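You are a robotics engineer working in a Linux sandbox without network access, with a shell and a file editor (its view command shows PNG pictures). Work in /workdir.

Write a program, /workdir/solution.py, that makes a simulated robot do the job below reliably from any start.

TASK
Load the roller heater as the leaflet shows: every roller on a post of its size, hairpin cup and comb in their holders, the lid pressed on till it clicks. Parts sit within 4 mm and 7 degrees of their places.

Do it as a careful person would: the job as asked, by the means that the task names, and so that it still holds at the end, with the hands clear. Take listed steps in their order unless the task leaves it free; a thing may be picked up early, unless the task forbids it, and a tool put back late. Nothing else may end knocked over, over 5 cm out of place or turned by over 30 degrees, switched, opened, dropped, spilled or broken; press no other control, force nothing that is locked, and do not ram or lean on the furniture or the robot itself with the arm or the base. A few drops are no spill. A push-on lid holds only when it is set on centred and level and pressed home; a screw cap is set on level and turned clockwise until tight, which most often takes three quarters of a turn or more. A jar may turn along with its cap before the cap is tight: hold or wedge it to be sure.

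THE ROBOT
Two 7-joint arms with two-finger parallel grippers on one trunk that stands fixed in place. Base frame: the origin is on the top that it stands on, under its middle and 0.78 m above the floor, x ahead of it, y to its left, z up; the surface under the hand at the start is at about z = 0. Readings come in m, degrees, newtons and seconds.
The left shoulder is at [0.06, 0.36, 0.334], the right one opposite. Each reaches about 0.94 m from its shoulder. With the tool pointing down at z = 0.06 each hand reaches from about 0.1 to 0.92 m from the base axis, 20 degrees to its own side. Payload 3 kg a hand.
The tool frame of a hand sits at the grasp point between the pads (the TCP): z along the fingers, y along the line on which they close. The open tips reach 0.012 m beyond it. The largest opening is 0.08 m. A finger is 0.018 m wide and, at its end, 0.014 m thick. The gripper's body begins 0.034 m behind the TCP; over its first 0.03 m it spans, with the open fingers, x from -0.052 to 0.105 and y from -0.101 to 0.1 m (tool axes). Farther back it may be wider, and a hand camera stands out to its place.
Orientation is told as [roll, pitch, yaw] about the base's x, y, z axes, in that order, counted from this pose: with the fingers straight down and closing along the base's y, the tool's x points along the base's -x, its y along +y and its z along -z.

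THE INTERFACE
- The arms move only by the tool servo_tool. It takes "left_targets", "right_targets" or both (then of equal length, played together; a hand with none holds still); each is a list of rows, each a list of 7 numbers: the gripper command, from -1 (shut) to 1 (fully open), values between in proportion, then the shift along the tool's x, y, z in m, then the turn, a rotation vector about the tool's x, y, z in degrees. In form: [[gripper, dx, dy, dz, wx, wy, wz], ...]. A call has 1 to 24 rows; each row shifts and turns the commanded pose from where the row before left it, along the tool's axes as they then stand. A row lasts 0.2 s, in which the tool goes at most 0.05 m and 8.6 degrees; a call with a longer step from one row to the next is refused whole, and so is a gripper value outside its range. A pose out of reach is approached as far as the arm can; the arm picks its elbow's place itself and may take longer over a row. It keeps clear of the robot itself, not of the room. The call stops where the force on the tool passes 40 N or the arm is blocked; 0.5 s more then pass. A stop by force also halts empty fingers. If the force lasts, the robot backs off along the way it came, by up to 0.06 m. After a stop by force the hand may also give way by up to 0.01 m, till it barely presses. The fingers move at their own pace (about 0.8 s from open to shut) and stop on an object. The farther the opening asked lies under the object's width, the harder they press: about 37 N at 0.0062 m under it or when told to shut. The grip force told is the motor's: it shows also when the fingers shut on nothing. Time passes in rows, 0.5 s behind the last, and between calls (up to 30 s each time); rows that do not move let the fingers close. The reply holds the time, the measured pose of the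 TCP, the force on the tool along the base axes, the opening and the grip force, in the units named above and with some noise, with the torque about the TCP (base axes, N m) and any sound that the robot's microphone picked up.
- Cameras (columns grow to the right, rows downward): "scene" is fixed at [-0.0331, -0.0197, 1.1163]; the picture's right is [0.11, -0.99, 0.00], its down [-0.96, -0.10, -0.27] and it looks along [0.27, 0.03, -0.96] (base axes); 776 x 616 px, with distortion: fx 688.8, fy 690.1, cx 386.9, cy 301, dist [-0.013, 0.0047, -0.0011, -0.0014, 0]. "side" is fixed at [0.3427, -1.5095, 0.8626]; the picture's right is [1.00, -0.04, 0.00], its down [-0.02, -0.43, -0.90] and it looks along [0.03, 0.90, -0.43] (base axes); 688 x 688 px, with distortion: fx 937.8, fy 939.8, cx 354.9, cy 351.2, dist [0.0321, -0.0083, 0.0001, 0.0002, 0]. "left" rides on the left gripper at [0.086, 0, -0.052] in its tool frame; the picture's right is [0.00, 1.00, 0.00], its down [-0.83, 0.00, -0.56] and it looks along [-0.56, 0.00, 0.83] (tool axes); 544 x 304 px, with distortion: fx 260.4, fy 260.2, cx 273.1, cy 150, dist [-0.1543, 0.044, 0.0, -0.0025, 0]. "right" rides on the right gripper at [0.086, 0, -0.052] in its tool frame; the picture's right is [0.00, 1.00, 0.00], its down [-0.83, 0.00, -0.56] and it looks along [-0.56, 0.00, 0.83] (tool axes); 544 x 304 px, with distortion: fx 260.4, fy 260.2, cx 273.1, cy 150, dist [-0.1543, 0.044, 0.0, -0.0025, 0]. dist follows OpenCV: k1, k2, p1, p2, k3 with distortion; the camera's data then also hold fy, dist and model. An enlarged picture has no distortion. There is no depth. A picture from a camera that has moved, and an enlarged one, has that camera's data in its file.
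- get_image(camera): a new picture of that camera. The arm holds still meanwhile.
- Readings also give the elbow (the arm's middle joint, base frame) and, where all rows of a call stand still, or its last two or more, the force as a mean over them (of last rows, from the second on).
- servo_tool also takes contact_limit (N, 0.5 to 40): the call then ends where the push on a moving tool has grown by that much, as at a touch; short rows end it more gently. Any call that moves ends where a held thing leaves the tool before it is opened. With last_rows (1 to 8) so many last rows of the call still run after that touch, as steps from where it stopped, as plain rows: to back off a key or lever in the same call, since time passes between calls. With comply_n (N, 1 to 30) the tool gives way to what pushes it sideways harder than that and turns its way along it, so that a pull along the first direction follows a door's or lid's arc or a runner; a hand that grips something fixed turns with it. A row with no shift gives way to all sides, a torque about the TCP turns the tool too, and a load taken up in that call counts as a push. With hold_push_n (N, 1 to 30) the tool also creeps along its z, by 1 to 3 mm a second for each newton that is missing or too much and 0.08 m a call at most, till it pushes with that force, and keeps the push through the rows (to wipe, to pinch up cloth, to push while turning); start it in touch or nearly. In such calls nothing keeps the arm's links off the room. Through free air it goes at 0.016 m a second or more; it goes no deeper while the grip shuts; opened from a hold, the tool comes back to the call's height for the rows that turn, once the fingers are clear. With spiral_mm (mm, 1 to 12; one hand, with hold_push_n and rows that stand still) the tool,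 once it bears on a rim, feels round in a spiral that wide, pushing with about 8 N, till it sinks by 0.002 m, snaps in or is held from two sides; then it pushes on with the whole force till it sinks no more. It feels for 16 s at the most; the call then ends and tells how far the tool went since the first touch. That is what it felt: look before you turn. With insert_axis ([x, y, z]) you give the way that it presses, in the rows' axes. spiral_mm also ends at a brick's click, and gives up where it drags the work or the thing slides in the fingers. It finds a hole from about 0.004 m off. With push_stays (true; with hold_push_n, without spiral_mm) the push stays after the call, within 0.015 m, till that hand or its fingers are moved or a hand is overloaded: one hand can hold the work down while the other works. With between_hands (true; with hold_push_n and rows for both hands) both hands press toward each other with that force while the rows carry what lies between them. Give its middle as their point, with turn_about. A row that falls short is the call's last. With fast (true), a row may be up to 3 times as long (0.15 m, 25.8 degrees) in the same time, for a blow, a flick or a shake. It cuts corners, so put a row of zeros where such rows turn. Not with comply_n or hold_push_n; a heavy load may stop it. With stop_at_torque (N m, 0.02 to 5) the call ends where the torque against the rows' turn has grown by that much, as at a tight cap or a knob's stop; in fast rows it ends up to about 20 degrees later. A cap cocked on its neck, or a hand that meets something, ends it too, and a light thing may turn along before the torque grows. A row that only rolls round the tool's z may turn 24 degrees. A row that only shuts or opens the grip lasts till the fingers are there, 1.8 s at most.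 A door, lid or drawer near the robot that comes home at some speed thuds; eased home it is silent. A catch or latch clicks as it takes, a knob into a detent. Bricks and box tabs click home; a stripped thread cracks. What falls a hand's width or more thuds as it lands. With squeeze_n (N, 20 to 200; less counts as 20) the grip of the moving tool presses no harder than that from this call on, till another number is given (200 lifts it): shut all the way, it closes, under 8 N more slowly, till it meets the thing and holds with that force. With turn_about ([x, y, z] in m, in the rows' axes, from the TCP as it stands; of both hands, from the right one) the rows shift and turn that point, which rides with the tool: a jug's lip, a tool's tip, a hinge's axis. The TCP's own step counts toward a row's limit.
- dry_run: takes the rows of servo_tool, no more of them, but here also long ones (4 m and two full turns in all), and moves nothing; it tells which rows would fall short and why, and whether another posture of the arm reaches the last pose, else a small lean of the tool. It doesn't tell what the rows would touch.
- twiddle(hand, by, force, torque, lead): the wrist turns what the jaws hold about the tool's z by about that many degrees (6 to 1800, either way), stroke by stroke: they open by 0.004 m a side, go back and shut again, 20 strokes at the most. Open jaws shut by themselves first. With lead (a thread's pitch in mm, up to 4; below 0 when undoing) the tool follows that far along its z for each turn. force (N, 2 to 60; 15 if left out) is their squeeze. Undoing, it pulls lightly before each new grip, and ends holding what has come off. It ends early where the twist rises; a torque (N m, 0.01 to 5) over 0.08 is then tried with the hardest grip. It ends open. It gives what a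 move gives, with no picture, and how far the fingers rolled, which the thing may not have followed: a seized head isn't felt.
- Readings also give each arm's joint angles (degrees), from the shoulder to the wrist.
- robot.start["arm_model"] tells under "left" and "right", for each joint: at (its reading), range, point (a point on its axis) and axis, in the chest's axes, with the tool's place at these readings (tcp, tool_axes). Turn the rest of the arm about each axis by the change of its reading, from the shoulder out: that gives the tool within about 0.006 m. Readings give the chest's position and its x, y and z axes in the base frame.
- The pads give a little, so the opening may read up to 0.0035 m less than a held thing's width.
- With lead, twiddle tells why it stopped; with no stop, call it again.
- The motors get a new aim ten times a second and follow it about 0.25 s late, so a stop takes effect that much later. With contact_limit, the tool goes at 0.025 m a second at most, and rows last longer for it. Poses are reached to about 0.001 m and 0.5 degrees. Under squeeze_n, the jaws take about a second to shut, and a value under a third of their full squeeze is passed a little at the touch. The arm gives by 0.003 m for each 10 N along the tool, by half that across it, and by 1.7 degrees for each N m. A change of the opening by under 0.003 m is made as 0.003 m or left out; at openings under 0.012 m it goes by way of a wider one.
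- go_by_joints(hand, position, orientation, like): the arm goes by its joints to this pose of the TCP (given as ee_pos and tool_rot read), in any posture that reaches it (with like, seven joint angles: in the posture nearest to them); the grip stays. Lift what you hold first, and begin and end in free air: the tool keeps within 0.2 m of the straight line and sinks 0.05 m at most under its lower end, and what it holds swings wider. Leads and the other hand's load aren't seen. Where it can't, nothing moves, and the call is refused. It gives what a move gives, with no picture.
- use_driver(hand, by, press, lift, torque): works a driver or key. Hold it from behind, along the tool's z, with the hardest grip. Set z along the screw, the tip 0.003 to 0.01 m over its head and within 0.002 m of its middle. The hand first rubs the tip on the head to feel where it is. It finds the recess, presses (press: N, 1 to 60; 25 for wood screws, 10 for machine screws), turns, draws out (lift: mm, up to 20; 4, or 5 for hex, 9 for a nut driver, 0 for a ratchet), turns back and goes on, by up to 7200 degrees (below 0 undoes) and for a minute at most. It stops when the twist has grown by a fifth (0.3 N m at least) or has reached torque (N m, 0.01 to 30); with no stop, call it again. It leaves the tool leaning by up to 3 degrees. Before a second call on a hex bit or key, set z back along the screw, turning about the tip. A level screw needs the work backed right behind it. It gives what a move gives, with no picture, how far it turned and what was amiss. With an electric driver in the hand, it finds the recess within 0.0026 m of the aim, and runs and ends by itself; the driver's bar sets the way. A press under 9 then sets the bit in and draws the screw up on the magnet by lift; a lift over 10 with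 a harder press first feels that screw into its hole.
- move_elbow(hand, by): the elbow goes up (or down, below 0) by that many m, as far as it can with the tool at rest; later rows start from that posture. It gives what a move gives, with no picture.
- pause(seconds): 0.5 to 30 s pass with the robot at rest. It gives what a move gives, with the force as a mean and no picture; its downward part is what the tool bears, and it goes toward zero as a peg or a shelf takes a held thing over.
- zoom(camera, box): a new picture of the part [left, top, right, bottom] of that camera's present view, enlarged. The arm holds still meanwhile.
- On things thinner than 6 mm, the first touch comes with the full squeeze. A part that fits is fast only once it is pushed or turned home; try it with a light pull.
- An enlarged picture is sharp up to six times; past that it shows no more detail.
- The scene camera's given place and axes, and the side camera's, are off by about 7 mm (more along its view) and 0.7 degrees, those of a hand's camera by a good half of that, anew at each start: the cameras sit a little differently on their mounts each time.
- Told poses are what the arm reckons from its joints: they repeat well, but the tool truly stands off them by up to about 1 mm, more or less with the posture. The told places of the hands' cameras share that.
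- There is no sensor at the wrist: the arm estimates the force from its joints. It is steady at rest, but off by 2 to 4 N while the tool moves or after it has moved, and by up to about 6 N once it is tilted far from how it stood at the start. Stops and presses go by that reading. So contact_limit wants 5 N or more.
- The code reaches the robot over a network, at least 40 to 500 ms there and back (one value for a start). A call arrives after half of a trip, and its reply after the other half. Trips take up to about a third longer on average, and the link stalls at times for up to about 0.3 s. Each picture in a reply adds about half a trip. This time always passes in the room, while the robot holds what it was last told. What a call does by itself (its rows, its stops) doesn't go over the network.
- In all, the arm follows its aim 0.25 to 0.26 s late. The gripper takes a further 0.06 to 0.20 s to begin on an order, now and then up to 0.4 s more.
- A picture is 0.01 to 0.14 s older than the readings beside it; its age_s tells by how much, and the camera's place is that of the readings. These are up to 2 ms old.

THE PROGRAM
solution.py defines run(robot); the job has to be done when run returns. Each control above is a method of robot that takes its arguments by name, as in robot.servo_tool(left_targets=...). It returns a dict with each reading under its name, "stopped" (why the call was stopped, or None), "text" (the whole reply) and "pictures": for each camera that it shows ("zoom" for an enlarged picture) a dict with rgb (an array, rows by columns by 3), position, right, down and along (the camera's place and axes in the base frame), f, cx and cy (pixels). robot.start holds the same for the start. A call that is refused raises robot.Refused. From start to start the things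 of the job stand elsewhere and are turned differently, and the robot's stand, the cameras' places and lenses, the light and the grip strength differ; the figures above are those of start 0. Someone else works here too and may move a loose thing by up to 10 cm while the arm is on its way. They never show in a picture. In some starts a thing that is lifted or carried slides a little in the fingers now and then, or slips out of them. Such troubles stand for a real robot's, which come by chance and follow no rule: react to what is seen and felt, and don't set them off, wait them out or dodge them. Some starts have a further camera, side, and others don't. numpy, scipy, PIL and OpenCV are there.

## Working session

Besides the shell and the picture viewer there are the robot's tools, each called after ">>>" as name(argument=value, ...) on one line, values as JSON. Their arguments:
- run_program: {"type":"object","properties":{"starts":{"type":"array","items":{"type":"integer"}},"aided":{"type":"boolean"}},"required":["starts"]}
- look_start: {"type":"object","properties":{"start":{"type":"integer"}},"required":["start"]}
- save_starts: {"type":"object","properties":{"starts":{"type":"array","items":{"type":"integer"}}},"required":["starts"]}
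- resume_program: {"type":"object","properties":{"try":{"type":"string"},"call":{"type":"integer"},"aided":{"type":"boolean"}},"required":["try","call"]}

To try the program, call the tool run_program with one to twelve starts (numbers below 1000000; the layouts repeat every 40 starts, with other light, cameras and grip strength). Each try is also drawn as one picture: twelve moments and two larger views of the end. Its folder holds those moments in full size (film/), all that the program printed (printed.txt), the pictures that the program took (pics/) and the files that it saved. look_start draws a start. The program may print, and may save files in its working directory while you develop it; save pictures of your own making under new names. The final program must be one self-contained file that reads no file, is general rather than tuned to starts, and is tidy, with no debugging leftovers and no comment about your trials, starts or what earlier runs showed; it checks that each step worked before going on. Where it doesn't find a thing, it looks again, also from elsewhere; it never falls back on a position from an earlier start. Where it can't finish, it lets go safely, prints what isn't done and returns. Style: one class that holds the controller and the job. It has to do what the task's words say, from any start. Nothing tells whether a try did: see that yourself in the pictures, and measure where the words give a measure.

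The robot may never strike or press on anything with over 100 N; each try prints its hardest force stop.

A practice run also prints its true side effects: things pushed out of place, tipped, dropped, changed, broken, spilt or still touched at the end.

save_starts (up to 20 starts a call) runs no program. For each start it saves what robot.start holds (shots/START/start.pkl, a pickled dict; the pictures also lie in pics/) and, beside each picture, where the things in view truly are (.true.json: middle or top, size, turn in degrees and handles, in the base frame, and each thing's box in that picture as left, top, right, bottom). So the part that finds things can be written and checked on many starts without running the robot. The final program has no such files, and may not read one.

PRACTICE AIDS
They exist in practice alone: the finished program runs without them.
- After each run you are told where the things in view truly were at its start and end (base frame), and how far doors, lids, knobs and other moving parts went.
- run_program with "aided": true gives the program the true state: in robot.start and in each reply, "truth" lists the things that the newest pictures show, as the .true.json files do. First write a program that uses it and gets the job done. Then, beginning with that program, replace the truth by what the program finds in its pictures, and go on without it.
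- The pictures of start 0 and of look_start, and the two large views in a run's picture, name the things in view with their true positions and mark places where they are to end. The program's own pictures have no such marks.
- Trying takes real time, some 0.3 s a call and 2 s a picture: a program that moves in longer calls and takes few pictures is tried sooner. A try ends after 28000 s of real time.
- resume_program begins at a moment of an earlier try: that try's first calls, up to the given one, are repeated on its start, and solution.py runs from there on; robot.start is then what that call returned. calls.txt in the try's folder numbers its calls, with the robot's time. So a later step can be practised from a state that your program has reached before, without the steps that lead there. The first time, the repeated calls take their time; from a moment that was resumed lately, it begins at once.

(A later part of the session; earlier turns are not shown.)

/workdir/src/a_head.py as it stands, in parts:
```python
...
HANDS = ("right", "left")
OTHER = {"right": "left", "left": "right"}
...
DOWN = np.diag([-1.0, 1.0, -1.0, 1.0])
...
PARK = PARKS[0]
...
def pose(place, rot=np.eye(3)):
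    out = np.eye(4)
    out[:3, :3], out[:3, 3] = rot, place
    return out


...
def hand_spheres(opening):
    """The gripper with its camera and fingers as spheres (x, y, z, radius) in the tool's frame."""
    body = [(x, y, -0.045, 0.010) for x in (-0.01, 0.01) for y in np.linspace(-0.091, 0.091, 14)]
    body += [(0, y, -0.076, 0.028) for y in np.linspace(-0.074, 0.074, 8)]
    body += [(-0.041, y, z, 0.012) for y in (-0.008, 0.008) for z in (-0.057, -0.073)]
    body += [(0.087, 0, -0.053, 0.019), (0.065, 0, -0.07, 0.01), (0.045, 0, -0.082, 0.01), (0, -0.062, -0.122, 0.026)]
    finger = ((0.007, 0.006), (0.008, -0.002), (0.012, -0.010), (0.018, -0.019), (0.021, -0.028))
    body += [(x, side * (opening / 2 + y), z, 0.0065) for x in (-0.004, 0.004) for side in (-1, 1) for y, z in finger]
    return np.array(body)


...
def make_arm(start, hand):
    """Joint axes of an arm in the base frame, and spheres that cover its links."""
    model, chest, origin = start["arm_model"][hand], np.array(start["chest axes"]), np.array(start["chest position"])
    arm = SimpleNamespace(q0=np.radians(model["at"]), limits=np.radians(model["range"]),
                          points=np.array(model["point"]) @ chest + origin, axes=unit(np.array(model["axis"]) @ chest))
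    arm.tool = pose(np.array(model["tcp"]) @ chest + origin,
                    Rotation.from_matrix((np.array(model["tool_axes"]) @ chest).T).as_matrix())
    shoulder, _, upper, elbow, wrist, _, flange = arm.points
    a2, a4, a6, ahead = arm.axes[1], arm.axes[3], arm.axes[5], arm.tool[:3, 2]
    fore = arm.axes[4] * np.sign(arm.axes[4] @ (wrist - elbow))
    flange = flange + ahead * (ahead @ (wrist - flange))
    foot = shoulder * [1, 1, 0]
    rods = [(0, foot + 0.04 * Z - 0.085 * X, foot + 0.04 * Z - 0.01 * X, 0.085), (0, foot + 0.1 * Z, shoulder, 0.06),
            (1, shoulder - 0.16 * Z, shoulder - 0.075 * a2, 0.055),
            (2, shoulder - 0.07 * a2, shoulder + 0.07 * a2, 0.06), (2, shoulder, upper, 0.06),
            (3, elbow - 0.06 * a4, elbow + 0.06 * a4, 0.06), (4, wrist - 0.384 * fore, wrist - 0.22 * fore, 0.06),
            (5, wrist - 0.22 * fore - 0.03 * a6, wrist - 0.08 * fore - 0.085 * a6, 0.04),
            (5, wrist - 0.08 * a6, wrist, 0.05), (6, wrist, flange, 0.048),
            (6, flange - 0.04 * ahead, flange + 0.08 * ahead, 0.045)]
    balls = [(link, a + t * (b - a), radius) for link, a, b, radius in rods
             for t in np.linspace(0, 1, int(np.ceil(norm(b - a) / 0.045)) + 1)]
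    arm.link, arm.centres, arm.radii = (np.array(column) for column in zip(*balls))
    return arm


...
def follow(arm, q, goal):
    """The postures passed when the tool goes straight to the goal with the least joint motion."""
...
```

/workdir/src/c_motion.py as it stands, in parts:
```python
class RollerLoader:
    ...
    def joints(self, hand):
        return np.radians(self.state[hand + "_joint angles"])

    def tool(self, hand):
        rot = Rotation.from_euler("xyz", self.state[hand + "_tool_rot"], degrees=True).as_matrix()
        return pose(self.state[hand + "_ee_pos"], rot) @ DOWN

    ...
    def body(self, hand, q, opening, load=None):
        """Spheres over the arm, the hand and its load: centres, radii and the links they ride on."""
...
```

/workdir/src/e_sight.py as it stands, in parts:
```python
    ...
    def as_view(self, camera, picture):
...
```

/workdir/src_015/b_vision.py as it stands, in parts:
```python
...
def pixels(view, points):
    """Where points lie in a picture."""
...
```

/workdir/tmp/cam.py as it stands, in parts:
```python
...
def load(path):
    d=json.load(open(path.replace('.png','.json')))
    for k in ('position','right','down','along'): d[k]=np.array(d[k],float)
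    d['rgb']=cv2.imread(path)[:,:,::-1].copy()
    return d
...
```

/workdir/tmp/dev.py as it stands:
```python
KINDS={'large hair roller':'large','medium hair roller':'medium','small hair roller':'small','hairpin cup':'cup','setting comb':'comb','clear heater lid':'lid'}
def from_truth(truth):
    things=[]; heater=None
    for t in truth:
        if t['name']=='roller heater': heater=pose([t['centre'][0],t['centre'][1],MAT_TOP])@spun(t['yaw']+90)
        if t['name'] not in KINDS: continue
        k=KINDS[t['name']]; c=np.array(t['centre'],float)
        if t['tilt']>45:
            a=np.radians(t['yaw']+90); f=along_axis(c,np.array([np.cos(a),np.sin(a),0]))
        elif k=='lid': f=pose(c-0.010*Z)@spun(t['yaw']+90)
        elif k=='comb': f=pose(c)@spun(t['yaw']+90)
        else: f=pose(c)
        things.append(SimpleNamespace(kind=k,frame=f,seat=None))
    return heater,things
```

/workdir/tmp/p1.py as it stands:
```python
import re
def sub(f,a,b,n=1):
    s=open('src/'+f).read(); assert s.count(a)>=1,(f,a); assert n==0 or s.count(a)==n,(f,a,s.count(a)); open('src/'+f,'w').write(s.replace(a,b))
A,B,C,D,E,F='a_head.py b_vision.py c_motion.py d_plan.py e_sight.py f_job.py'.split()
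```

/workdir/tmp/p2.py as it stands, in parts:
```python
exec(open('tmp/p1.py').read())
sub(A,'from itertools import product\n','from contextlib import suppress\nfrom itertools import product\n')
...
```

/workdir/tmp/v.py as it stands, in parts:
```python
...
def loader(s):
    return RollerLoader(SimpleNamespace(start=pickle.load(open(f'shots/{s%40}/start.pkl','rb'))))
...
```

View /workdir/tmp/m0.png

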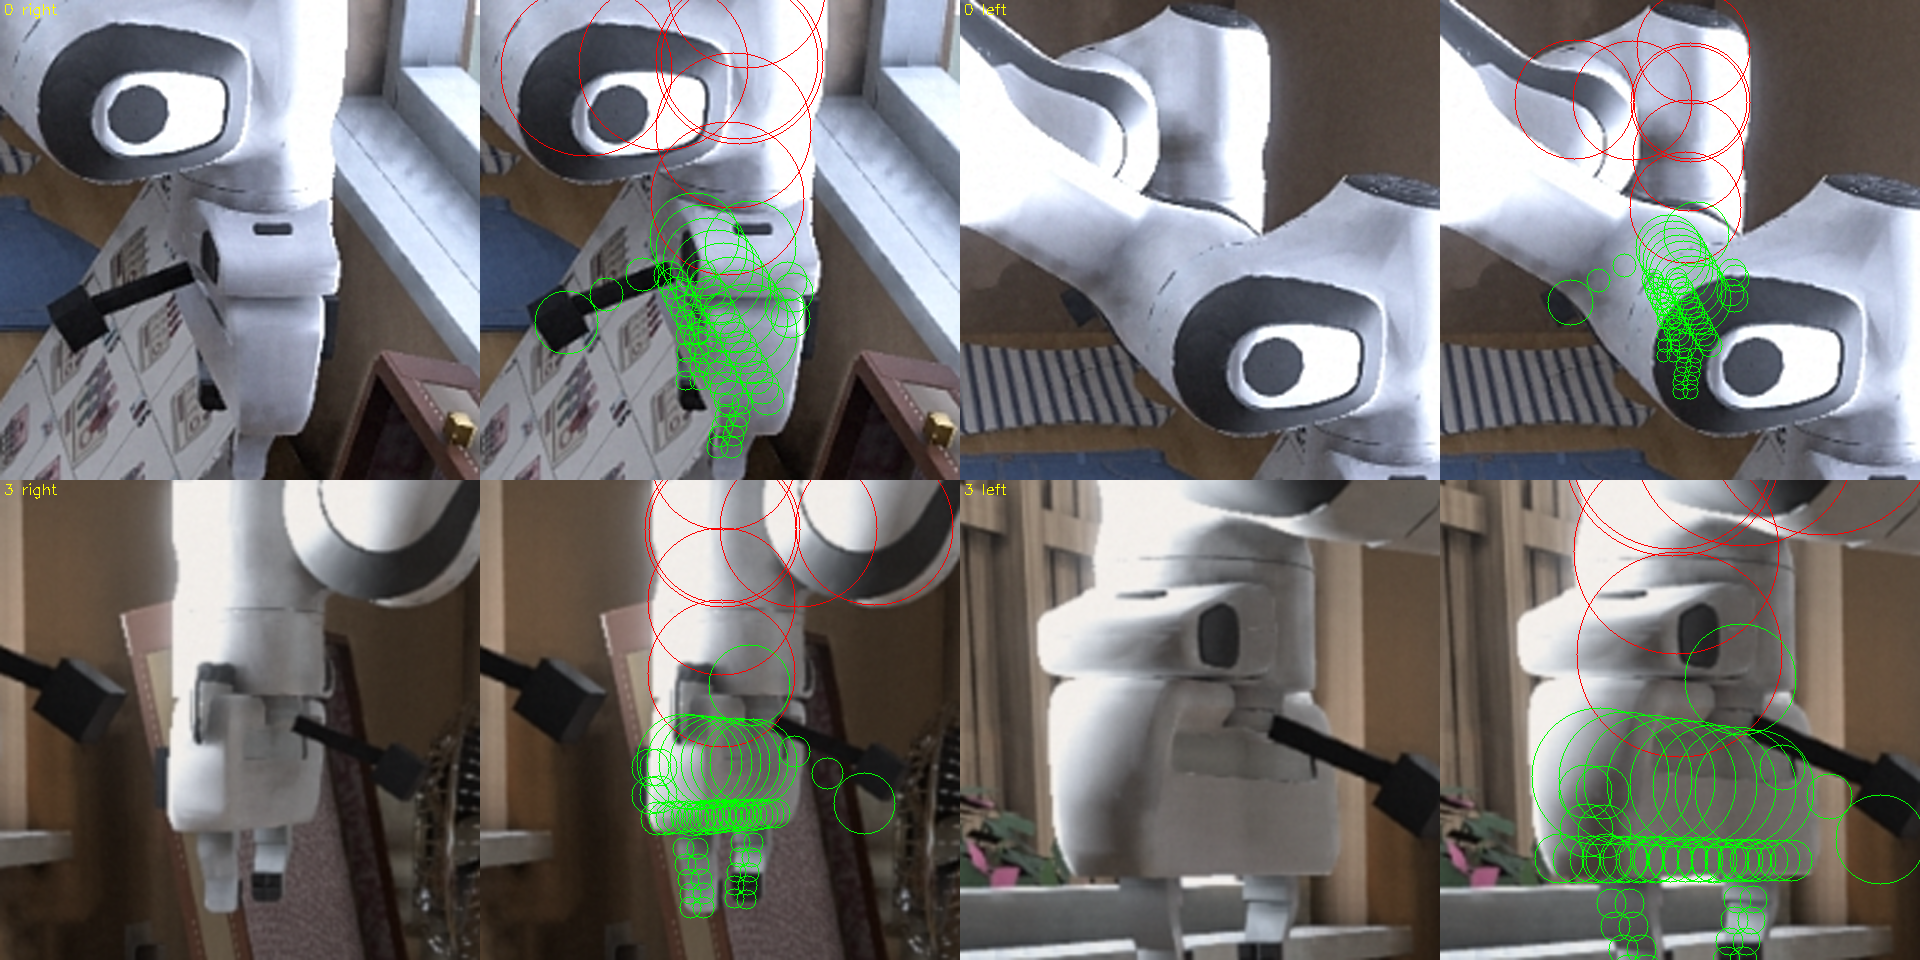

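View /workdir/runs/016_start44/film/10_633s.png

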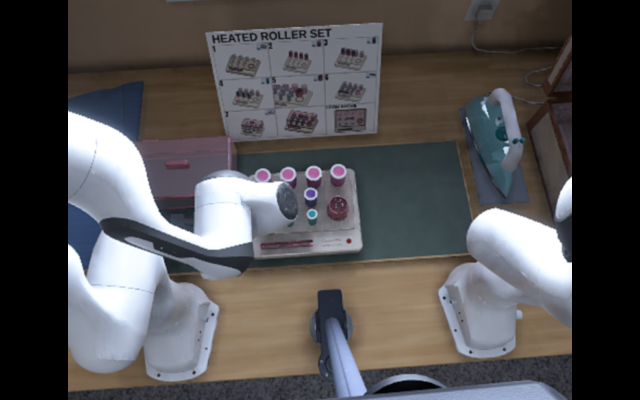

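```bash
cd /workdir; cat > tmp/g8.py <<'E'
exec(open('tmp/v.py').read())
out=[]
col={0:(255,255,255),1:(255,0,255),2:(255,128,0),3:(0,255,255),4:(255,255,0),5:(255,0,0),6:(0,0,255),7:(0,255,0)}
for s,cam in [(int(a.split(':')[0]),a.split(':')[1]) for a in sys.argv[1:]]:
    R=loader(s); P=R.robot.start['pictures']
    R.mounts['side']=np.eye(4); R.whites['side']=np.ones(3); v=R.as_view(cam,P[cam]); im=P[cam]['rgb'][:,:,::-1].copy()
    k=900/im.shape[1]; im=cv2.resize(im,None,fx=k,fy=k)
    for h in HANDS:
        c,rad,l=R.body(h,R.joints(h),.08)
        for p,r,li,cc in zip(pixels(v,c),rad,l,c):
            if r>.02 and abs(p).max()<2000: cv2.circle(im,tuple(((p+.5)*k).astype(int).tolist()),int(k*r*v.focus[0]/((cc-v.frame[:3,3])@v.frame[:3,2])),col[li],1)
    o=np.zeros((900,900,3),np.uint8); o[:min(900,len(im))]=im[:900]; out.append(o)
cv2.imwrite('tmp/m0.png',np.hstack(out))
print({h:np.degrees(R.arms[h].limits).T for h in HANDS})
E
OMP_NUM_THREADS=1 python tmp/g8.py 4:scene 0:side
```

```text
{'right': array([[-164.,  -99., -164.,    6., -164.,  -33., -209.],
       [ 164.,   99.,  164.,  174.,  164.,  179.,  119.]]), 'left': array([[-164.,  -99., -164.,    6., -164.,  -33., -209.],
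       [ 164.,   99.,  164.,  174.,  164.,  179.,  119.]])}
```

View /workdir/tmp/m0.png

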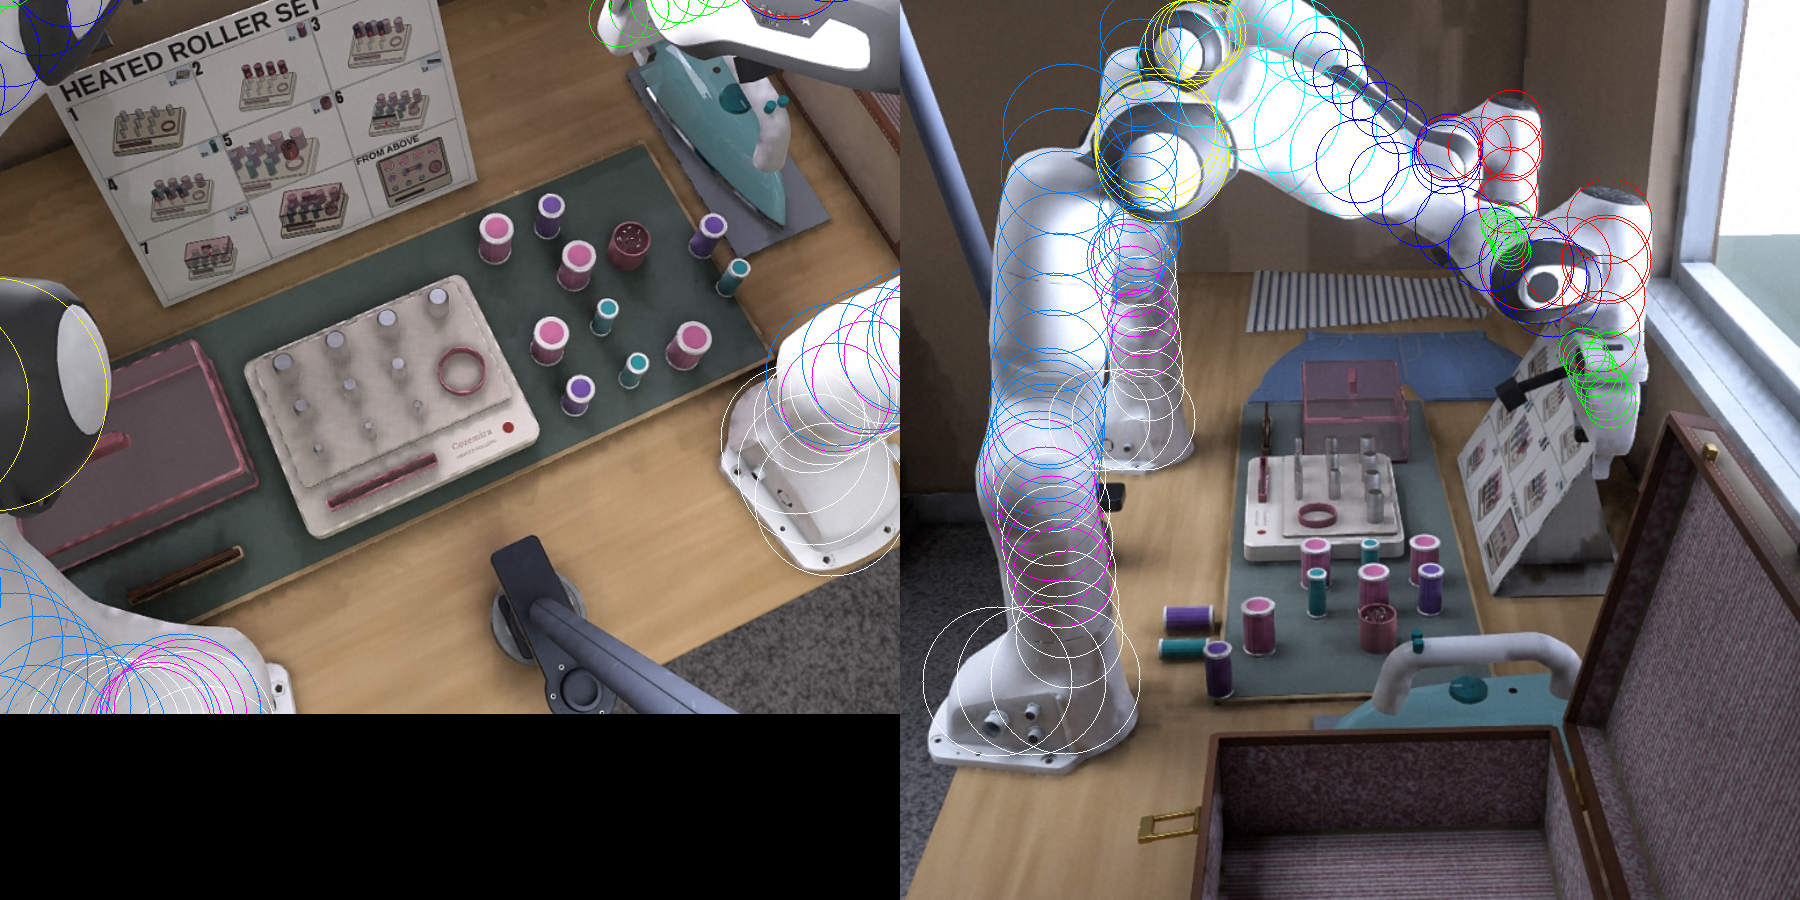

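```bash
cd /workdir; OMP_NUM_THREADS=1 python tmp/g8.py 22:scene 0:scene >/dev/null; cp tmp/m0.png tmp/m1.png; OMP_NUM_THREADS=1 python tmp/g8.py 3:scene 7:scene > /dev/null; python -c "
import cv2,numpy as np
cv2.imwrite('tmp/m0.png',np.vstack([cv2.imread('tmp/m1.png')[:600],cv2.imread('tmp/m0.png')[:600]]))"
```

```text
(no output)
```

View /workdir/tmp/m0.png

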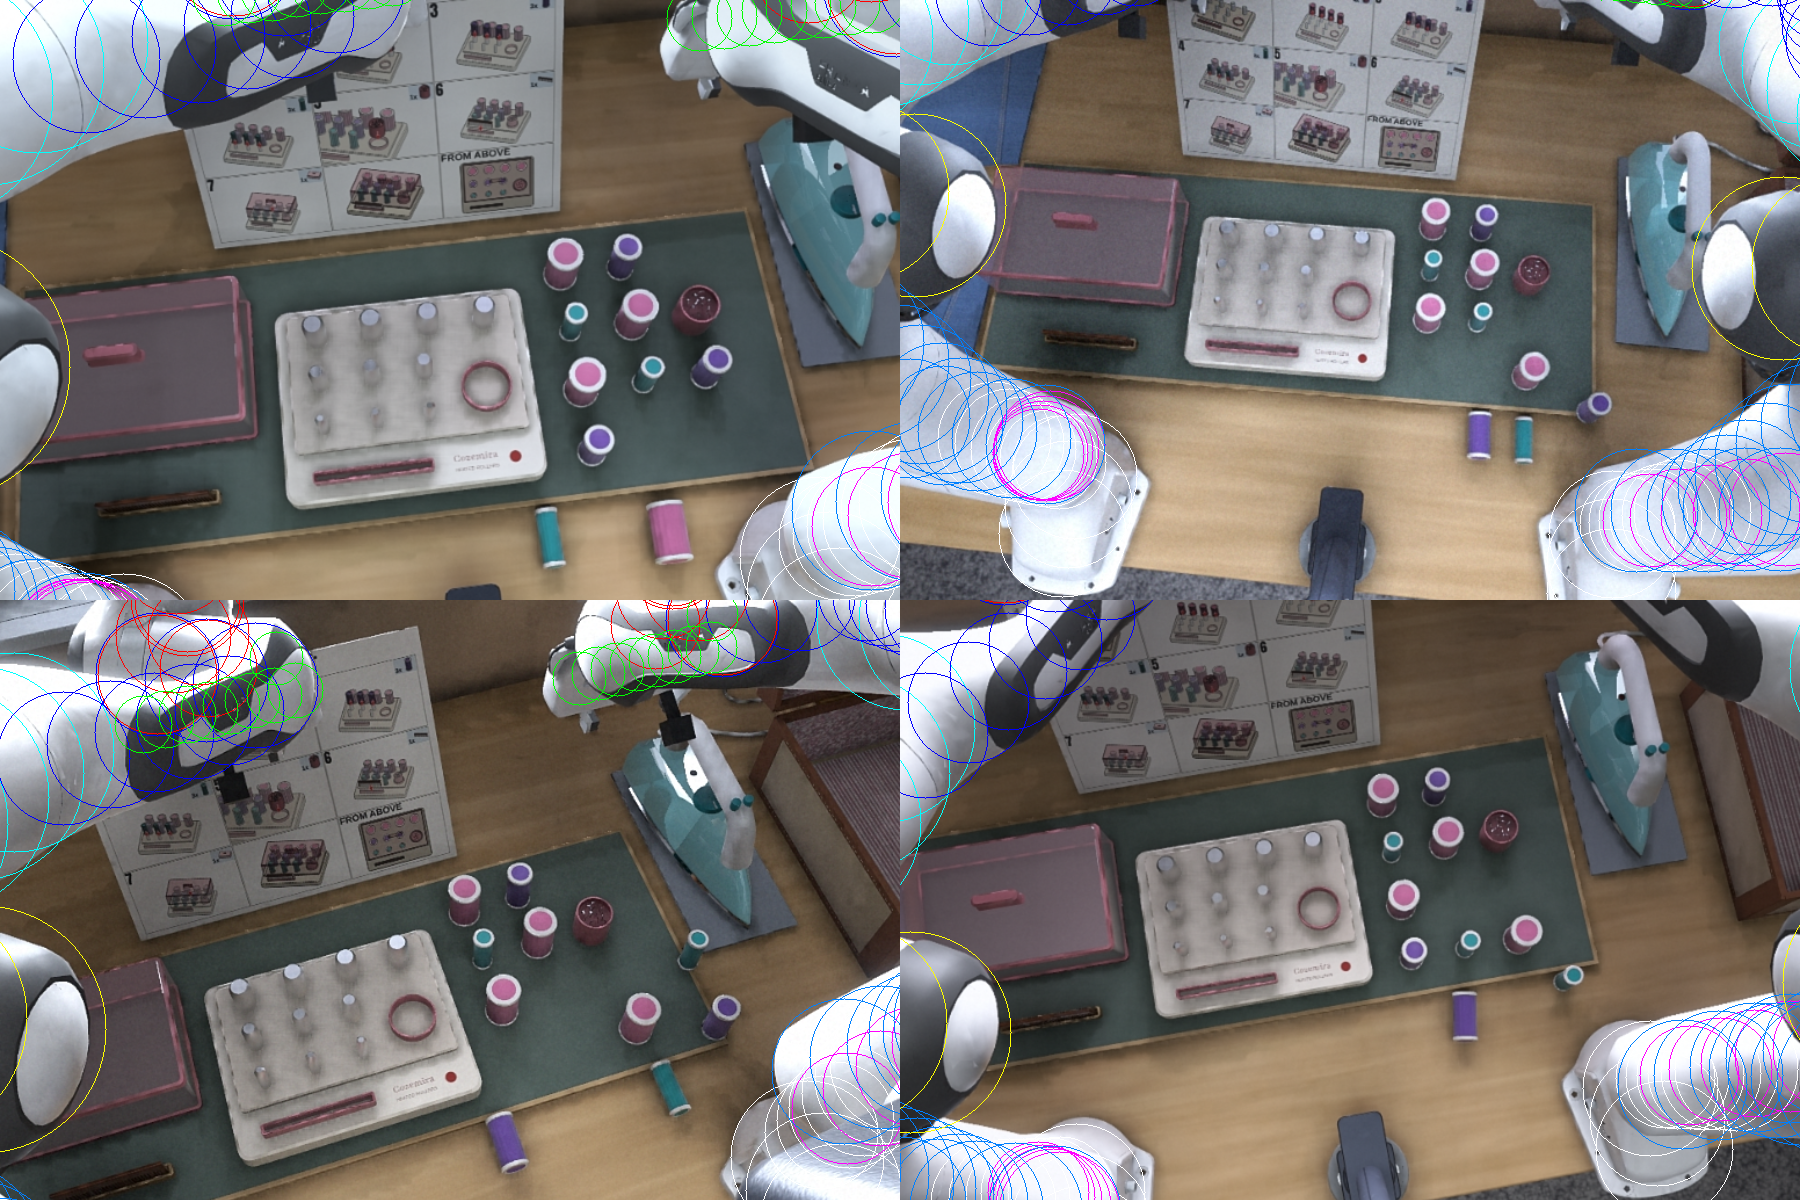

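```bash
cd /workdir; cat > tmp/p3.py <<'E'
exec(open('tmp/p1.py').read())
sub(A,'''    a2, a4, a6, ahead = arm.axes[1], arm.axes[3], arm.axes[5], arm.tool[:3, 2]
''','''    # The arms are mirror images; these three axes are made to point toward the other arm.
    a2, a4, a6 = arm.axes[1::2] * -np.sign(shoulder[1])
    ahead = arm.tool[:3, 2]
''')
sub(A,'''            (5, wrist - 0.22 * fore - 0.03 * a6, wrist - 0.08 * fore - 0.085 * a6, 0.04),
            (5, wrist - 0.08 * a6, wrist, 0.05),''','''            (5, wrist - 0.2 * fore + 0.04 * a6, wrist - 0.08 * fore + 0.085 * a6, 0.042),
            (5, wrist + 0.08 * a6, wrist, 0.05),''')
sub(A,''', (0.045, 0, -0.082, 0.01), (0, -0.062, -0.122, 0.026)]
''',''', (0.045, 0, -0.082, 0.01)]
    body += [(x, side * y, z, radius) for x in (-0.017, 0.017) for side in (-1, 1)
             for y, z, radius in ((0.04, -0.125, 0.024), (0.072, -0.12, 0.017))]
''')
E
python tmp/p3.py; cat > tmp/g2.py <<'E'
exec(open('tmp/v.py').read())
def T(p,r): return pose(p,Rotation.from_euler('xyz',r,degrees=True).as_matrix())@DOWN
def show(R,h,x,name):
    c,rad,l=R.body(h,x,.02); o,orad,ol=R.body(OTHER[h],PARK,.04); d=cdist(c,o)-rad[:,None]-orad
    print(name,np.degrees(x).round(),{(a,b):round(1000*d[l==a][:,ol==b].min()) for a in (4,5,6,7) for b in (0,1,2,3) if d[l==a][:,ol==b].min()<.07})
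R=loader(22); q0=np.radians([57.7,27.88,26.23,122.23,54.98,-5.73,111.28])
show(R,'right',q0,'goal')
for p,r in (([0.2267,0.2651,0.1621],[1.8,36.2,-87.7]),([0.2625,0.2598,0.1782],[5.3,36.1,-82.2])):
    show(R,'right',follow(R.arms['right'],q0,T(p,r))[-1],'blocked')
rows=[]
for f in sorted(glob.glob('runs/01[56]*/shots.pkl')):
    R=loader(int(f.split('start')[1].split('/')[0]))
    for i,s in enumerate(pickle.load(open(f,'rb'))):
        if s['cam']=='scene': continue
        c,rad,l=R.body('right',s['q']['right'],.02); o,orad,ol=R.body('left',s['q']['left'],.02); d=cdist(c,o)-rad[:,None]-orad
        d[np.ix_(l==7,ol==7)]=1; a,b=np.unravel_index(d.argmin(),d.shape); rows.append((round(d.min()*1000),l[a],ol[b],f[5:16],i,s['tag']))
for r in sorted(rows)[:25]: print(r)
E
OMP_NUM_THREADS=1 python tmp/g2.py;  OMP_NUM_THREADS=1 python tmp/g8.py 22:scene 3:side >/dev/null
```

```text
goal [ 58.  28.  26. 122.  55.  -6. 111.] {(5, 2): 12, (6, 2): 68, (7, 0): 57, (7, 1): 63, (7, 2): 45}
blocked [ 56.  27.  26. 122.  54.  -5. 109.] {(5, 2): 17, (7, 0): 69, (7, 2): 52}
blocked [ 53.  25.  25. 122.  51.  -1. 105.] {(5, 2): 34}
(10, np.int64(5), np.int64(2), '015_start5/', 122, 'take comb')
(20, np.int64(5), np.int64(0), '015_start5/', 123, 'take comb')
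(28, np.int64(5), np.int64(2), '016_start44', 102, 'take lid')
(29, np.int64(2), np.int64(5), '016_start66', 91, 'take small')
(29, np.int64(2), np.int64(7), '016_start66', 63, 'take medium')
(35, np.int64(2), np.int64(6), '015_start5/', 200, 'survey')
(35, np.int64(2), np.int64(6), '016_start62', 40, 'take large')
(36, np.int64(2), np.int64(6), '016_start62', 47, 'take large')
(37, np.int64(2), np.int64(6), '016_start62', 53, 'take large')
(37, np.int64(2), np.int64(6), '016_start62', 59, 'take large')
(37, np.int64(2), np.int64(6), '016_start62', 80, 'take large')
(38, np.int64(2), np.int64(5), '016_start62', 86, 'take large')
(39, np.int64(2), np.int64(5), '016_start66', 92, 'take small')
(39, np.int64(2), np.int64(6), '016_start66', 34, 'take large')
(40, np.int64(5), np.int64(2), '015_start22', 114, 'take lid')
(41, np.int64(0), np.int64(7), '015_start22', 39, 'inspect')
(41, np.int64(2), np.int64(5), '016_start44', 87, 'take small')
(41, np.int64(2), np.int64(5), '016_start62', 87, 'take large')
(41, np.int64(2), np.int64(6), '016_start66', 35, 'take large')
(44, np.int64(2), np.int64(5), '016_start44', 24, 'take large')
(45, np.int64(2), np.int64(5), '016_start41', 109, 'take small')
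(46, np.int64(0), np.int64(7), '016_start62', 81, 'take large')
(47, np.int64(2), np.int64(7), '016_start62', 65, 'inspect')
(49, np.int64(0), np.int64(7), '016_start41', 60, 'take large')
(49, np.int64(2), np.int64(5), '016_start41', 40, 'take large')
```

View /workdir/tmp/m0.png

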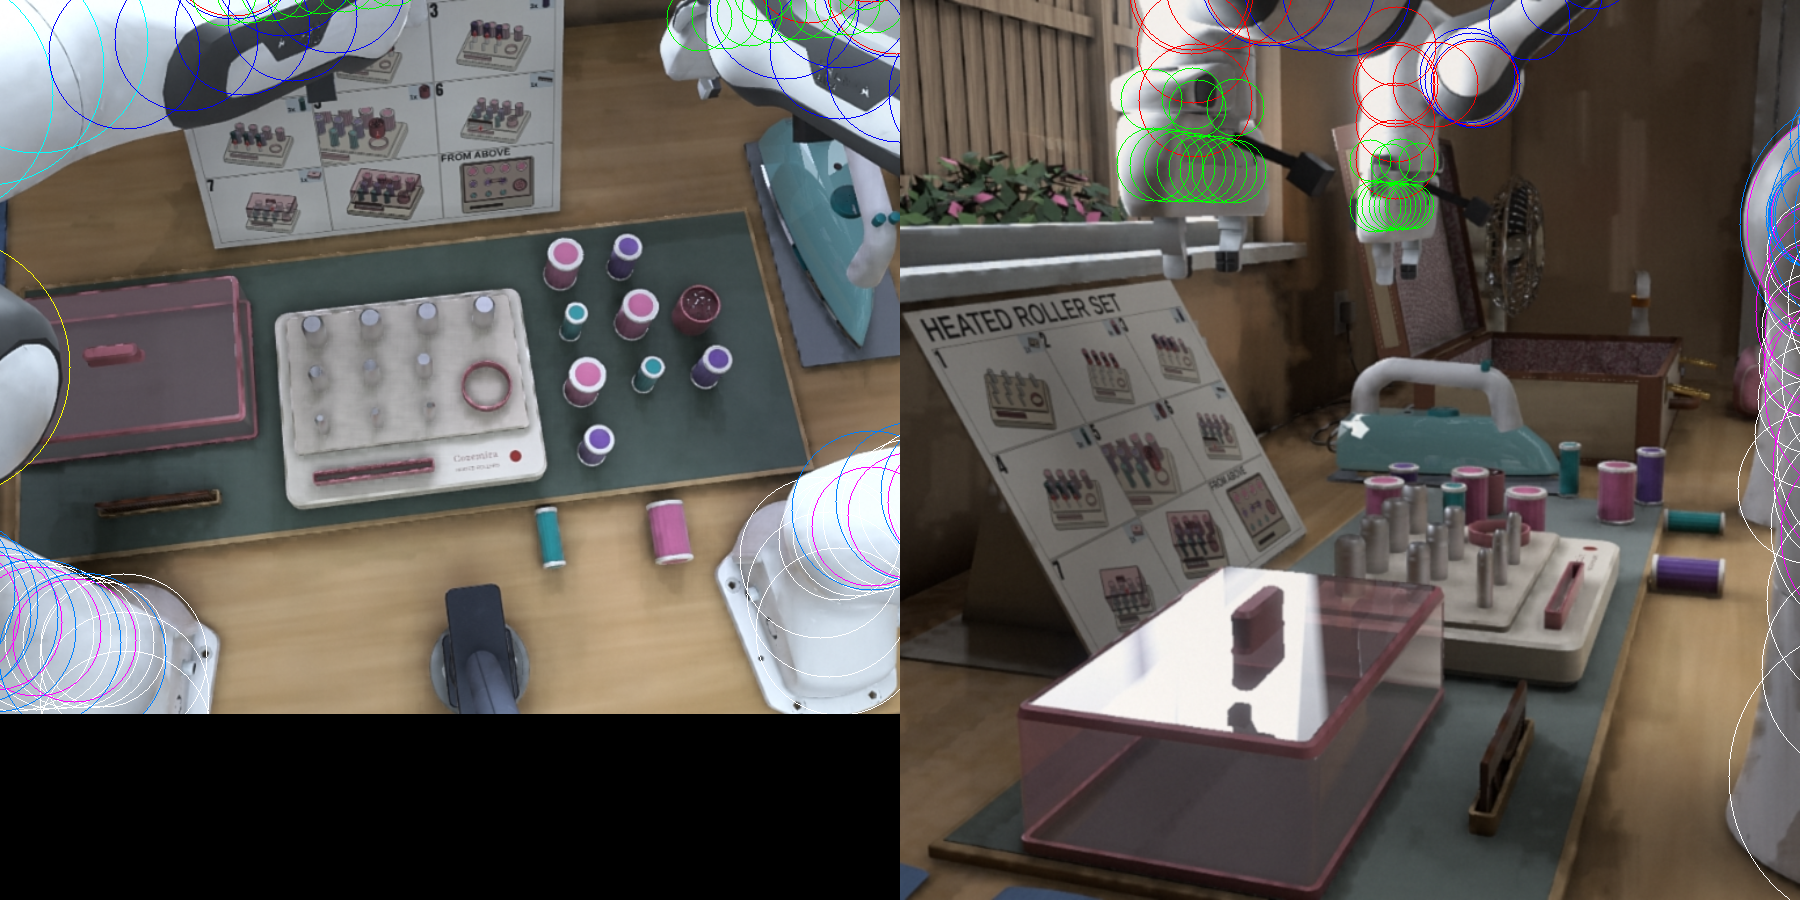

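```bash
cd /workdir; grep -vE "SNAP" runs/016_start66/log.txt | grep -B8 -A12 "Setback" | cut -c1-200 | head -60; echo =========; grep -vE "SNAP|servo . \{\} .*w=0.0[0-9]+ g=0" runs/016_start41/log.txt | grep -B6 -A6 "Setback" | cut -c1-230
```

```text
SURVEY shots 58 61 missing {} seated 6
TAKE medium [ 0.1638 -0.23    0.0158] lying left 8.2 0.005 
  #185 servo l {} t=346.4 p=[0.2153, -0.2105, 0.1459] rot=[0.0, -12.1, -156.4] F=[0.5, 0.3, -1.1] T=[0.26, 0.28, 0.0] w=0.0477 g=0.1 stop=None []
  SIGHT medium moved [0.4 0.4 0.4] err [-1.8 -0.6  0.2] [1. 1.]
  #189 servo l {} t=350.3 p=[0.1833, -0.2303, 0.0562] rot=[12.1, -3.0, 178.3] F=[-2.3, -0.4, -0.9] T=[0.19, -0.06, 0.07] w=0.0477 g=0.1 stop=None []
  SIGHT medium moved [ 1.2 -0.2  1.6] err [-0.6 -0.8  1.8] [1. 1.]
  #191 servo l {} t=351.9 p=[0.1845, -0.2305, 0.0434] rot=[12.0, -1.6, 178.4] F=[-3.2, -1.5, 0.5] T=[0.18, -0.18, -0.02] w=0.0477 g=0.0 stop=None []
  #192 servo l {'contact_limit': 10} t=354.0 p=[0.1845, -0.2305, 0.0213] rot=[11.9, -1.6, 178.4] F=[-2.3, -1.9, 0.2] T=[0.37, -0.18, 0.07] w=0.0477 g=0.0 stop=stopped in row 2 (left hand): the force o
Setback: the left hand ended 3 mm from its goal (stopped in row 2 (left hand): the force on the tool changed by as much as was asked; the commanded pose now lies on the row's line, as far along as the
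  #193 servo l {} t=356.0 p=[0.1848, -0.2297, 0.148] rot=[11.9, -1.5, 178.4] F=[-1.4, 0.4, -2.0] T=[-0.11, 0.0, -0.05] w=0.0477 g=0.1 stop=None []
SURVEY shots 65 68 missing {} seated 6
TAKE medium [ 0.1661 -0.2302  0.0177] lying left 7.6 0.0064 
  SIGHT medium moved [-2.   1.8  1. ] err [-1.8  0.7  2.7] [1. 1.]
  #204 servo l {} t=374.6 p=[0.183, -0.229, 0.0601] rot=[-12.6, 18.3, -5.2] F=[-0.6, -0.3, -0.2] T=[0.2, 0.09, -0.01] w=0.0477 g=0.1 stop=None []
  SIGHT medium moved [0.1 0.4 0.4] err [-1.7  1.1  3.1] [0.99 1.  ]
  #206 servo l {} t=376.0 p=[0.1832, -0.2278, 0.0452] rot=[-12.6, 17.3, -5.3] F=[-1.1, -1.1, -0.6] T=[0.28, 0.17, -0.02] w=0.0477 g=0.0 stop=None []
  #207 servo l {'contact_limit': 10} t=378.2 p=[0.1846, -0.2287, 0.0229] rot=[-12.6, 17.3, -5.2] F=[0.3, -0.9, 0.5] T=[0.34, 0.14, -0.06] w=0.0477 g=0.0 stop=stopped in row 1 (left hand): the force on
Setback: the left hand ended 3 mm from its goal (stopped in row 1 (left hand): the force on the tool changed by as much as was asked; the commanded pose now lies on the row's line, as far along as the
  #208 servo l {} t=380.4 p=[0.1831, -0.228, 0.1474] rot=[-12.6, 17.2, -5.2] F=[-3.1, 0.6, 0.3] T=[-0.06, -0.1, 0.06] w=0.0477 g=0.0 stop=None []
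SURVEY shots 71 74 missing {} seated 6
TAKE medium [ 0.166  -0.2297  0.0191] lying right 9.0 0.0032 
  #215 servo r {} t=390.1 p=[0.3987, -0.597, 0.5308] rot=[-0.1, -0.1, 0.1] F=[0.6, 0.3, 0.2] T=[-0.21, 0.16, -0.03] w=0.0477 g=0.1 stop=None []
  SIGHT medium moved [-0.1  0.1  0.9] err [-0.1 -0.6  4.1] [1. 1.]
  #219 servo r {} t=394.9 p=[0.1778, -0.2302, 0.0609] rot=[0.0, 44.7, -1.6] F=[-0.3, -0.7, -1.2] T=[-0.08, 0.11, -0.03] w=0.0477 g=0.1 stop=None []
  SIGHT medium moved [ 0.1 -0.1 -0. ] err [-0.1 -0.7  4.1] [1. 1.]
  #221 servo r {} t=396.4 p=[0.1779, -0.23, 0.0456] rot=[0.0, 44.5, -1.0] F=[-0.1, -0.6, 0.0] T=[-0.03, 0.03, -0.2] w=0.0477 g=0.0 stop=None []
  #222 servo r {'contact_limit': 10} t=398.2 p=[0.1782, -0.2295, 0.0211] rot=[0.0, 44.5, -1.1] F=[1.4, 1.9, -0.5] T=[-0.29, 0.19, 0.25] w=0.0477 g=0.1 stop=None []
  #223 servo r {'squeeze_n': 40} t=400.4 p=[0.1777, -0.2299, 0.0212] rot=[0.0, 44.5, -1.0] F=[0.5, 0.1, -1.2] T=[-0.2, 0.22, 0.06] w=0.031 g=42.1 stop=None []
  #224 servo r {} t=402.2 p=[0.1773, -0.2302, 0.1317] rot=[0.0, 44.5, -1.1] F=[1.6, 0.0, -1.9] T=[-0.15, 0.34, 0.0] w=0.031 g=42.4 stop=None []
MEET
=========
TAKE large [ 0.4042 -0.2766  0.0406]  right 0.7 0.0132 
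  SIGHT large moved [-0.2 -0.9  0.8] err [ 0.  -0.5  1.4] [0.88 1.  ]
  SIGHT large moved [-0.   0.1 -0.2] err [-0.  -0.4  1.2] [0.95 1.  ]
  #44 servo r {'contact_limit': 10} t=102.3 p=[0.4039, -0.2776, 0.0609] rot=[-0.1, 0.0, 29.9] F=[1.2, 1.1, -0.3] T=[-0.14, 0.04, 0.06] w=0.056 g=0.1 stop=None []
  #45 servo r {'squeeze_n': 40} t=103.6 p=[0.404, -0.2776, 0.0608] rot=[-0.1, 0.0, 29.9] F=[1.1, 1.1, 0.5] T=[-0.12, 0.04, 0.07] w=0.0397 g=42.7 stop=None []
  #46 servo r {} t=105.2 p=[0.4032, -0.2776, 0.1708] rot=[-0.1, -0.1, 29.9] F=[0.0, 1.3, -0.5] T=[-0.1, -0.08, 0.06] w=0.0 g=33.7 stop=stopped in row 5 (right hand): the held thing left the tool; the commanded pose is now the meas
Setback: the large part slipped out of the right hand
SURVEY shots 21 24 missing {} seated 0
TAKE large [ 0.4005 -0.2745  0.0415]  left 1.0 0.0168 
  SIGHT large moved [ 0.2  0.4 -0.4] err [-0.3  0.9  1.1] [0.92 1.  ]
  SIGHT large moved [-0.4 -1.  -1.2] err [-0.7 -0.1 -0.1] [0.97 1.  ]
  #60 servo l {'contact_limit': 10} t=123.3 p=[0.4, -0.2752, 0.0598] rot=[0.0, 0.1, -119.8] F=[-1.9, 0.5, 0.6] T=[0.0, -0.12, 0.23] w=0.056 g=0.1 stop=None []
  #61 servo l {'squeeze_n': 40} t=124.9 p=[0.4, -0.2752, 0.0599] rot=[0.0, 0.1, -119.8] F=[-1.9, 0.6, 0.7] T=[0.0, -0.12, 0.23] w=0.04 g=42.3 stop=None []
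--
  #89 servo r {'contact_limit': 7} t=162.6 p=[0.4173, 0.0219, 0.1022] rot=[0.0, 0.0, 45.3] F=[-0.4, -1.8, 0.0] T=[0.11, -0.1, 0.01] w=0.0397 g=43.2 stop=stopped in row 12 (right hand): the force on the tool changed by as much as w
SURVEY shots 35 38 missing {} seated 2
TAKE large [ 0.1911 -0.386   0.0313]  left 10.3 0.0097 
  SIGHT large moved [-0.2  1.7  0.1] err [-0.1  0.7  0.4] [0.94 0.67]
  SIGHT large moved [0.5 0.1 0.4] err [0.4 0.7 0.8] [1. 1.]
  #106 servo l {'contact_limit': 10} t=181.2 p=[0.1916, -0.3847, 0.0748] rot=[0.1, -34.8, -165.1] F=[-4.0, -0.9, 0.3] T=[0.02, -0.29, 0.03] w=0.056 g=0.0 stop=stopped in row 1 (left hand): the force on the tool changed by as much 
Setback: the left hand ended 23 mm from its goal (stopped in row 1 (left hand): the force on the tool changed by as much as was asked; the commanded pose now lies on the row's line, as far along as the tool got)
SURVEY shots 41 44 missing {} seated 2
TAKE large [ 0.1914 -0.3843  0.0318]  right 10.2 0.0223 
  SIGHT large moved [ 0.  -1.2  0.6] err [ 0.4 -0.5  1.3] [1. 1.]
  SIGHT large moved [-0.1  0.1  0.5] err [ 0.4 -0.5  1.8] [1. 1.]
  #122 servo r {'contact_limit': 10} t=199.5 p=[0.1913, -0.3857, 0.0529] rot=[-0.1, 48.0, -30.0] F=[3.0, 2.0, -0.5] T=[-0.19, 0.39, -0.01] w=0.0557 g=0.0 stop=None []
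  #123 servo r {'squeeze_n': 40} t=200.7 p=[0.1912, -0.3856, 0.0528] rot=[-0.1, 48.0, -30.0] F=[3.1, 2.0, -0.4] T=[-0.2, 0.4, -0.02] w=0.0396 g=43.7 stop=None []
--
TAKE large [ 0.1653 -0.2558  0.0196] lying left 6.8 0.0068 
  SIGHT large moved [ 0.2  0.5 -0.2] err [-1.5  0.7 -0.5] [1. 1.]
  SIGHT large moved [ 1.5 -0.1  1.3] err [-0.   0.6  0.7] [0.85 1.  ]
  #149 servo l {'contact_limit': 10} t=240.4 p=[0.1861, -0.2541, 0.0209] rot=[-0.1, -19.9, -175.7] F=[-1.8, 2.8, 0.2] T=[-0.31, -0.03, 0.28] w=0.056 g=0.1 stop=None []
  #150 servo l {'squeeze_n': 40} t=241.5 p=[0.1861, -0.2541, 0.0211] rot=[-0.1, -19.9, -175.7] F=[-1.8, 2.8, 0.4] T=[-0.29, -0.05, 0.27] w=0.039 g=43.1 stop=None []
  #151 servo l {} t=242.9 p=[0.1861, -0.2538, 0.1066] rot=[-0.1, -19.8, -175.7] F=[-0.4, 0.6, -0.4] T=[-0.1, 0.07, 0.18] w=0.0 g=30.1 stop=stopped in row 4 (left hand): the held thing left the tool; the commanded pose is now the m
Setback: the large part slipped out of the left hand
  #152 servo l {} t=244.0 p=[0.1859, -0.2539, 0.1481] rot=[-0.1, -19.8, -175.7] F=[-2.5, -1.7, -1.0] T=[0.1, -0.13, 0.05] w=0.0 g=30.4 stop=None []
  GONE small [ 0.2511 -0.2868  0.0361] None 0.3262180477589318 err [-8.9 -9.8 -3.9]
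SURVEY shots 55 58 missing {} seated 3
TAKE large [ 0.1601 -0.2541  0.0205] lying left 9.2 0.0075 
  SIGHT large moved [-0.1  0.7  0.4] err [-1.   0.6  0.9] [1. 1.]
  SIGHT large moved [0.2 0.1 0.9] err [-0.8  0.7  1.8] [0.99 1.  ]
  #168 servo l {'contact_limit': 10} t=268.9 p=[0.1604, -0.2531, 0.0237] rot=[-15.1, 35.3, -1.6] F=[-1.8, -0.5, 2.5] T=[0.14, -0.04, 0.11] w=0.0564 g=0.1 stop=None []
  #169 servo l {'squeeze_n': 40} t=270.4 p=[0.1597, -0.2531, 0.023] rot=[-14.9, 35.3, -1.5] F=[-1.4, -1.3, 0.1] T=[0.1, 0.03, -0.02] w=0.0385 g=43.5 stop=None []
  #170 servo l {} t=272.0 p=[0.1597, -0.2527, 0.1332] rot=[-15.0, 35.2, -1.4] F=[-1.0, -0.6, 0.5] T=[0.07, -0.17, 0.1] w=0.0385 g=43.0 stop=None []
SETDOWN
Setback: no free place for the large part
  #171 servo l {} t=276.9 p=[0.1595, -0.2525, 0.1599] rot=[-15.1, 35.2, -1.4] F=[-1.8, -0.4, 0.3] T=[-0.15, -0.12, 0.2] w=0.0385 g=42.7 stop=None []
MEET
  LOAD large slid [-1.1  0.   3.7] 1.4 err [-0.7 -0.6 -0.3] [0.93 0.98]
  #180 servo r {'contact_limit': 10} t=292.4 p=[0.3889, 0.1287, 0.2242] rot=[24.1, 28.5, -55.8] F=[0.8, 1.1, -0.6] T=[0.04, 0.05, -0.03] w=0.0555 g=0.0 stop=None []
  #181 servo r {'squeeze_n': 40} t=294.1 p=[0.3894, 0.1285, 0.2243] rot=[24.1, 28.5, -55.8] F=[1.4, 1.9, -0.1] T=[0.0, 0.02, -0.06] w=0.0396 g=42.7 stop=None []
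  #184 servo r {} t=297.6 p=[0.3867, 0.1101, 0.2479] rot=[24.1, 28.5, -55.9] F=[1.6, 0.8, 0.6] T=[-0.08, 0.02, -0.02] w=0.0396 g=43.0 stop=None []
--
TAKE small [ 0.261  -0.2774  0.0386]  left 3.4 0.0451 
  SIGHT small moved [-1.7 -0.2 -0.2] err [-0.8 -0.6 -1.6] [0.93 1.  ]
  SIGHT small moved [-0.   0.   0.7] err [-0.8 -0.6 -1. ] [1. 1.]
  #329 servo l {'contact_limit': 10} t=501.8 p=[0.2593, -0.2777, 0.0595] rot=[0.1, 0.0, -119.9] F=[-1.3, -0.2, 0.0] T=[0.08, 0.12, 0.35] w=0.0409 g=0.2 stop=None []
  #330 servo l {'squeeze_n': 40} t=503.1 p=[0.2594, -0.2777, 0.0597] rot=[0.1, 0.0, -119.8] F=[-1.2, -0.4, 0.1] T=[0.09, 0.12, 0.35] w=0.0248 g=42.8 stop=None []
  #331 servo l {} t=504.5 p=[0.2595, -0.2773, 0.139] rot=[0.1, 0.0, -119.8] F=[-1.4, 1.1, -0.1] T=[0.03, 0.07, -0.02] w=0.0 g=25.9 stop=stopped in row 4 (left hand): the held thing left the tool; the commanded pose is now the meas
Setback: the small part slipped out of the left hand
  #332 servo l {} t=505.4 p=[0.2589, -0.2772, 0.1476] rot=[0.1, 0.0, -119.9] F=[-1.4, 0.6, -0.4] T=[-0.02, 0.09, 0.06] w=0.0 g=25.1 stop=None []
SURVEY shots 105 108 missing {} seated 9
TAKE small [ 0.262  -0.2771  0.0391]  left 3.8 0.0456 
  SIGHT small moved [-1.1  0.1 -0.5] err [-0.1  0.  -1.3] [0.84 1.  ]
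  SIGHT small moved [0.4 0.6 0.5] err [ 0.3  0.7 -0.8] [0.98 1.  ]
  #349 servo l {'contact_limit': 10} t=532.1 p=[0.2615, -0.2768, 0.0591] rot=[0.0, 0.1, -15.1] F=[-1.3, 1.6, 0.3] T=[-0.02, 0.04, 0.16] w=0.0411 g=0.1 stop=None []
```

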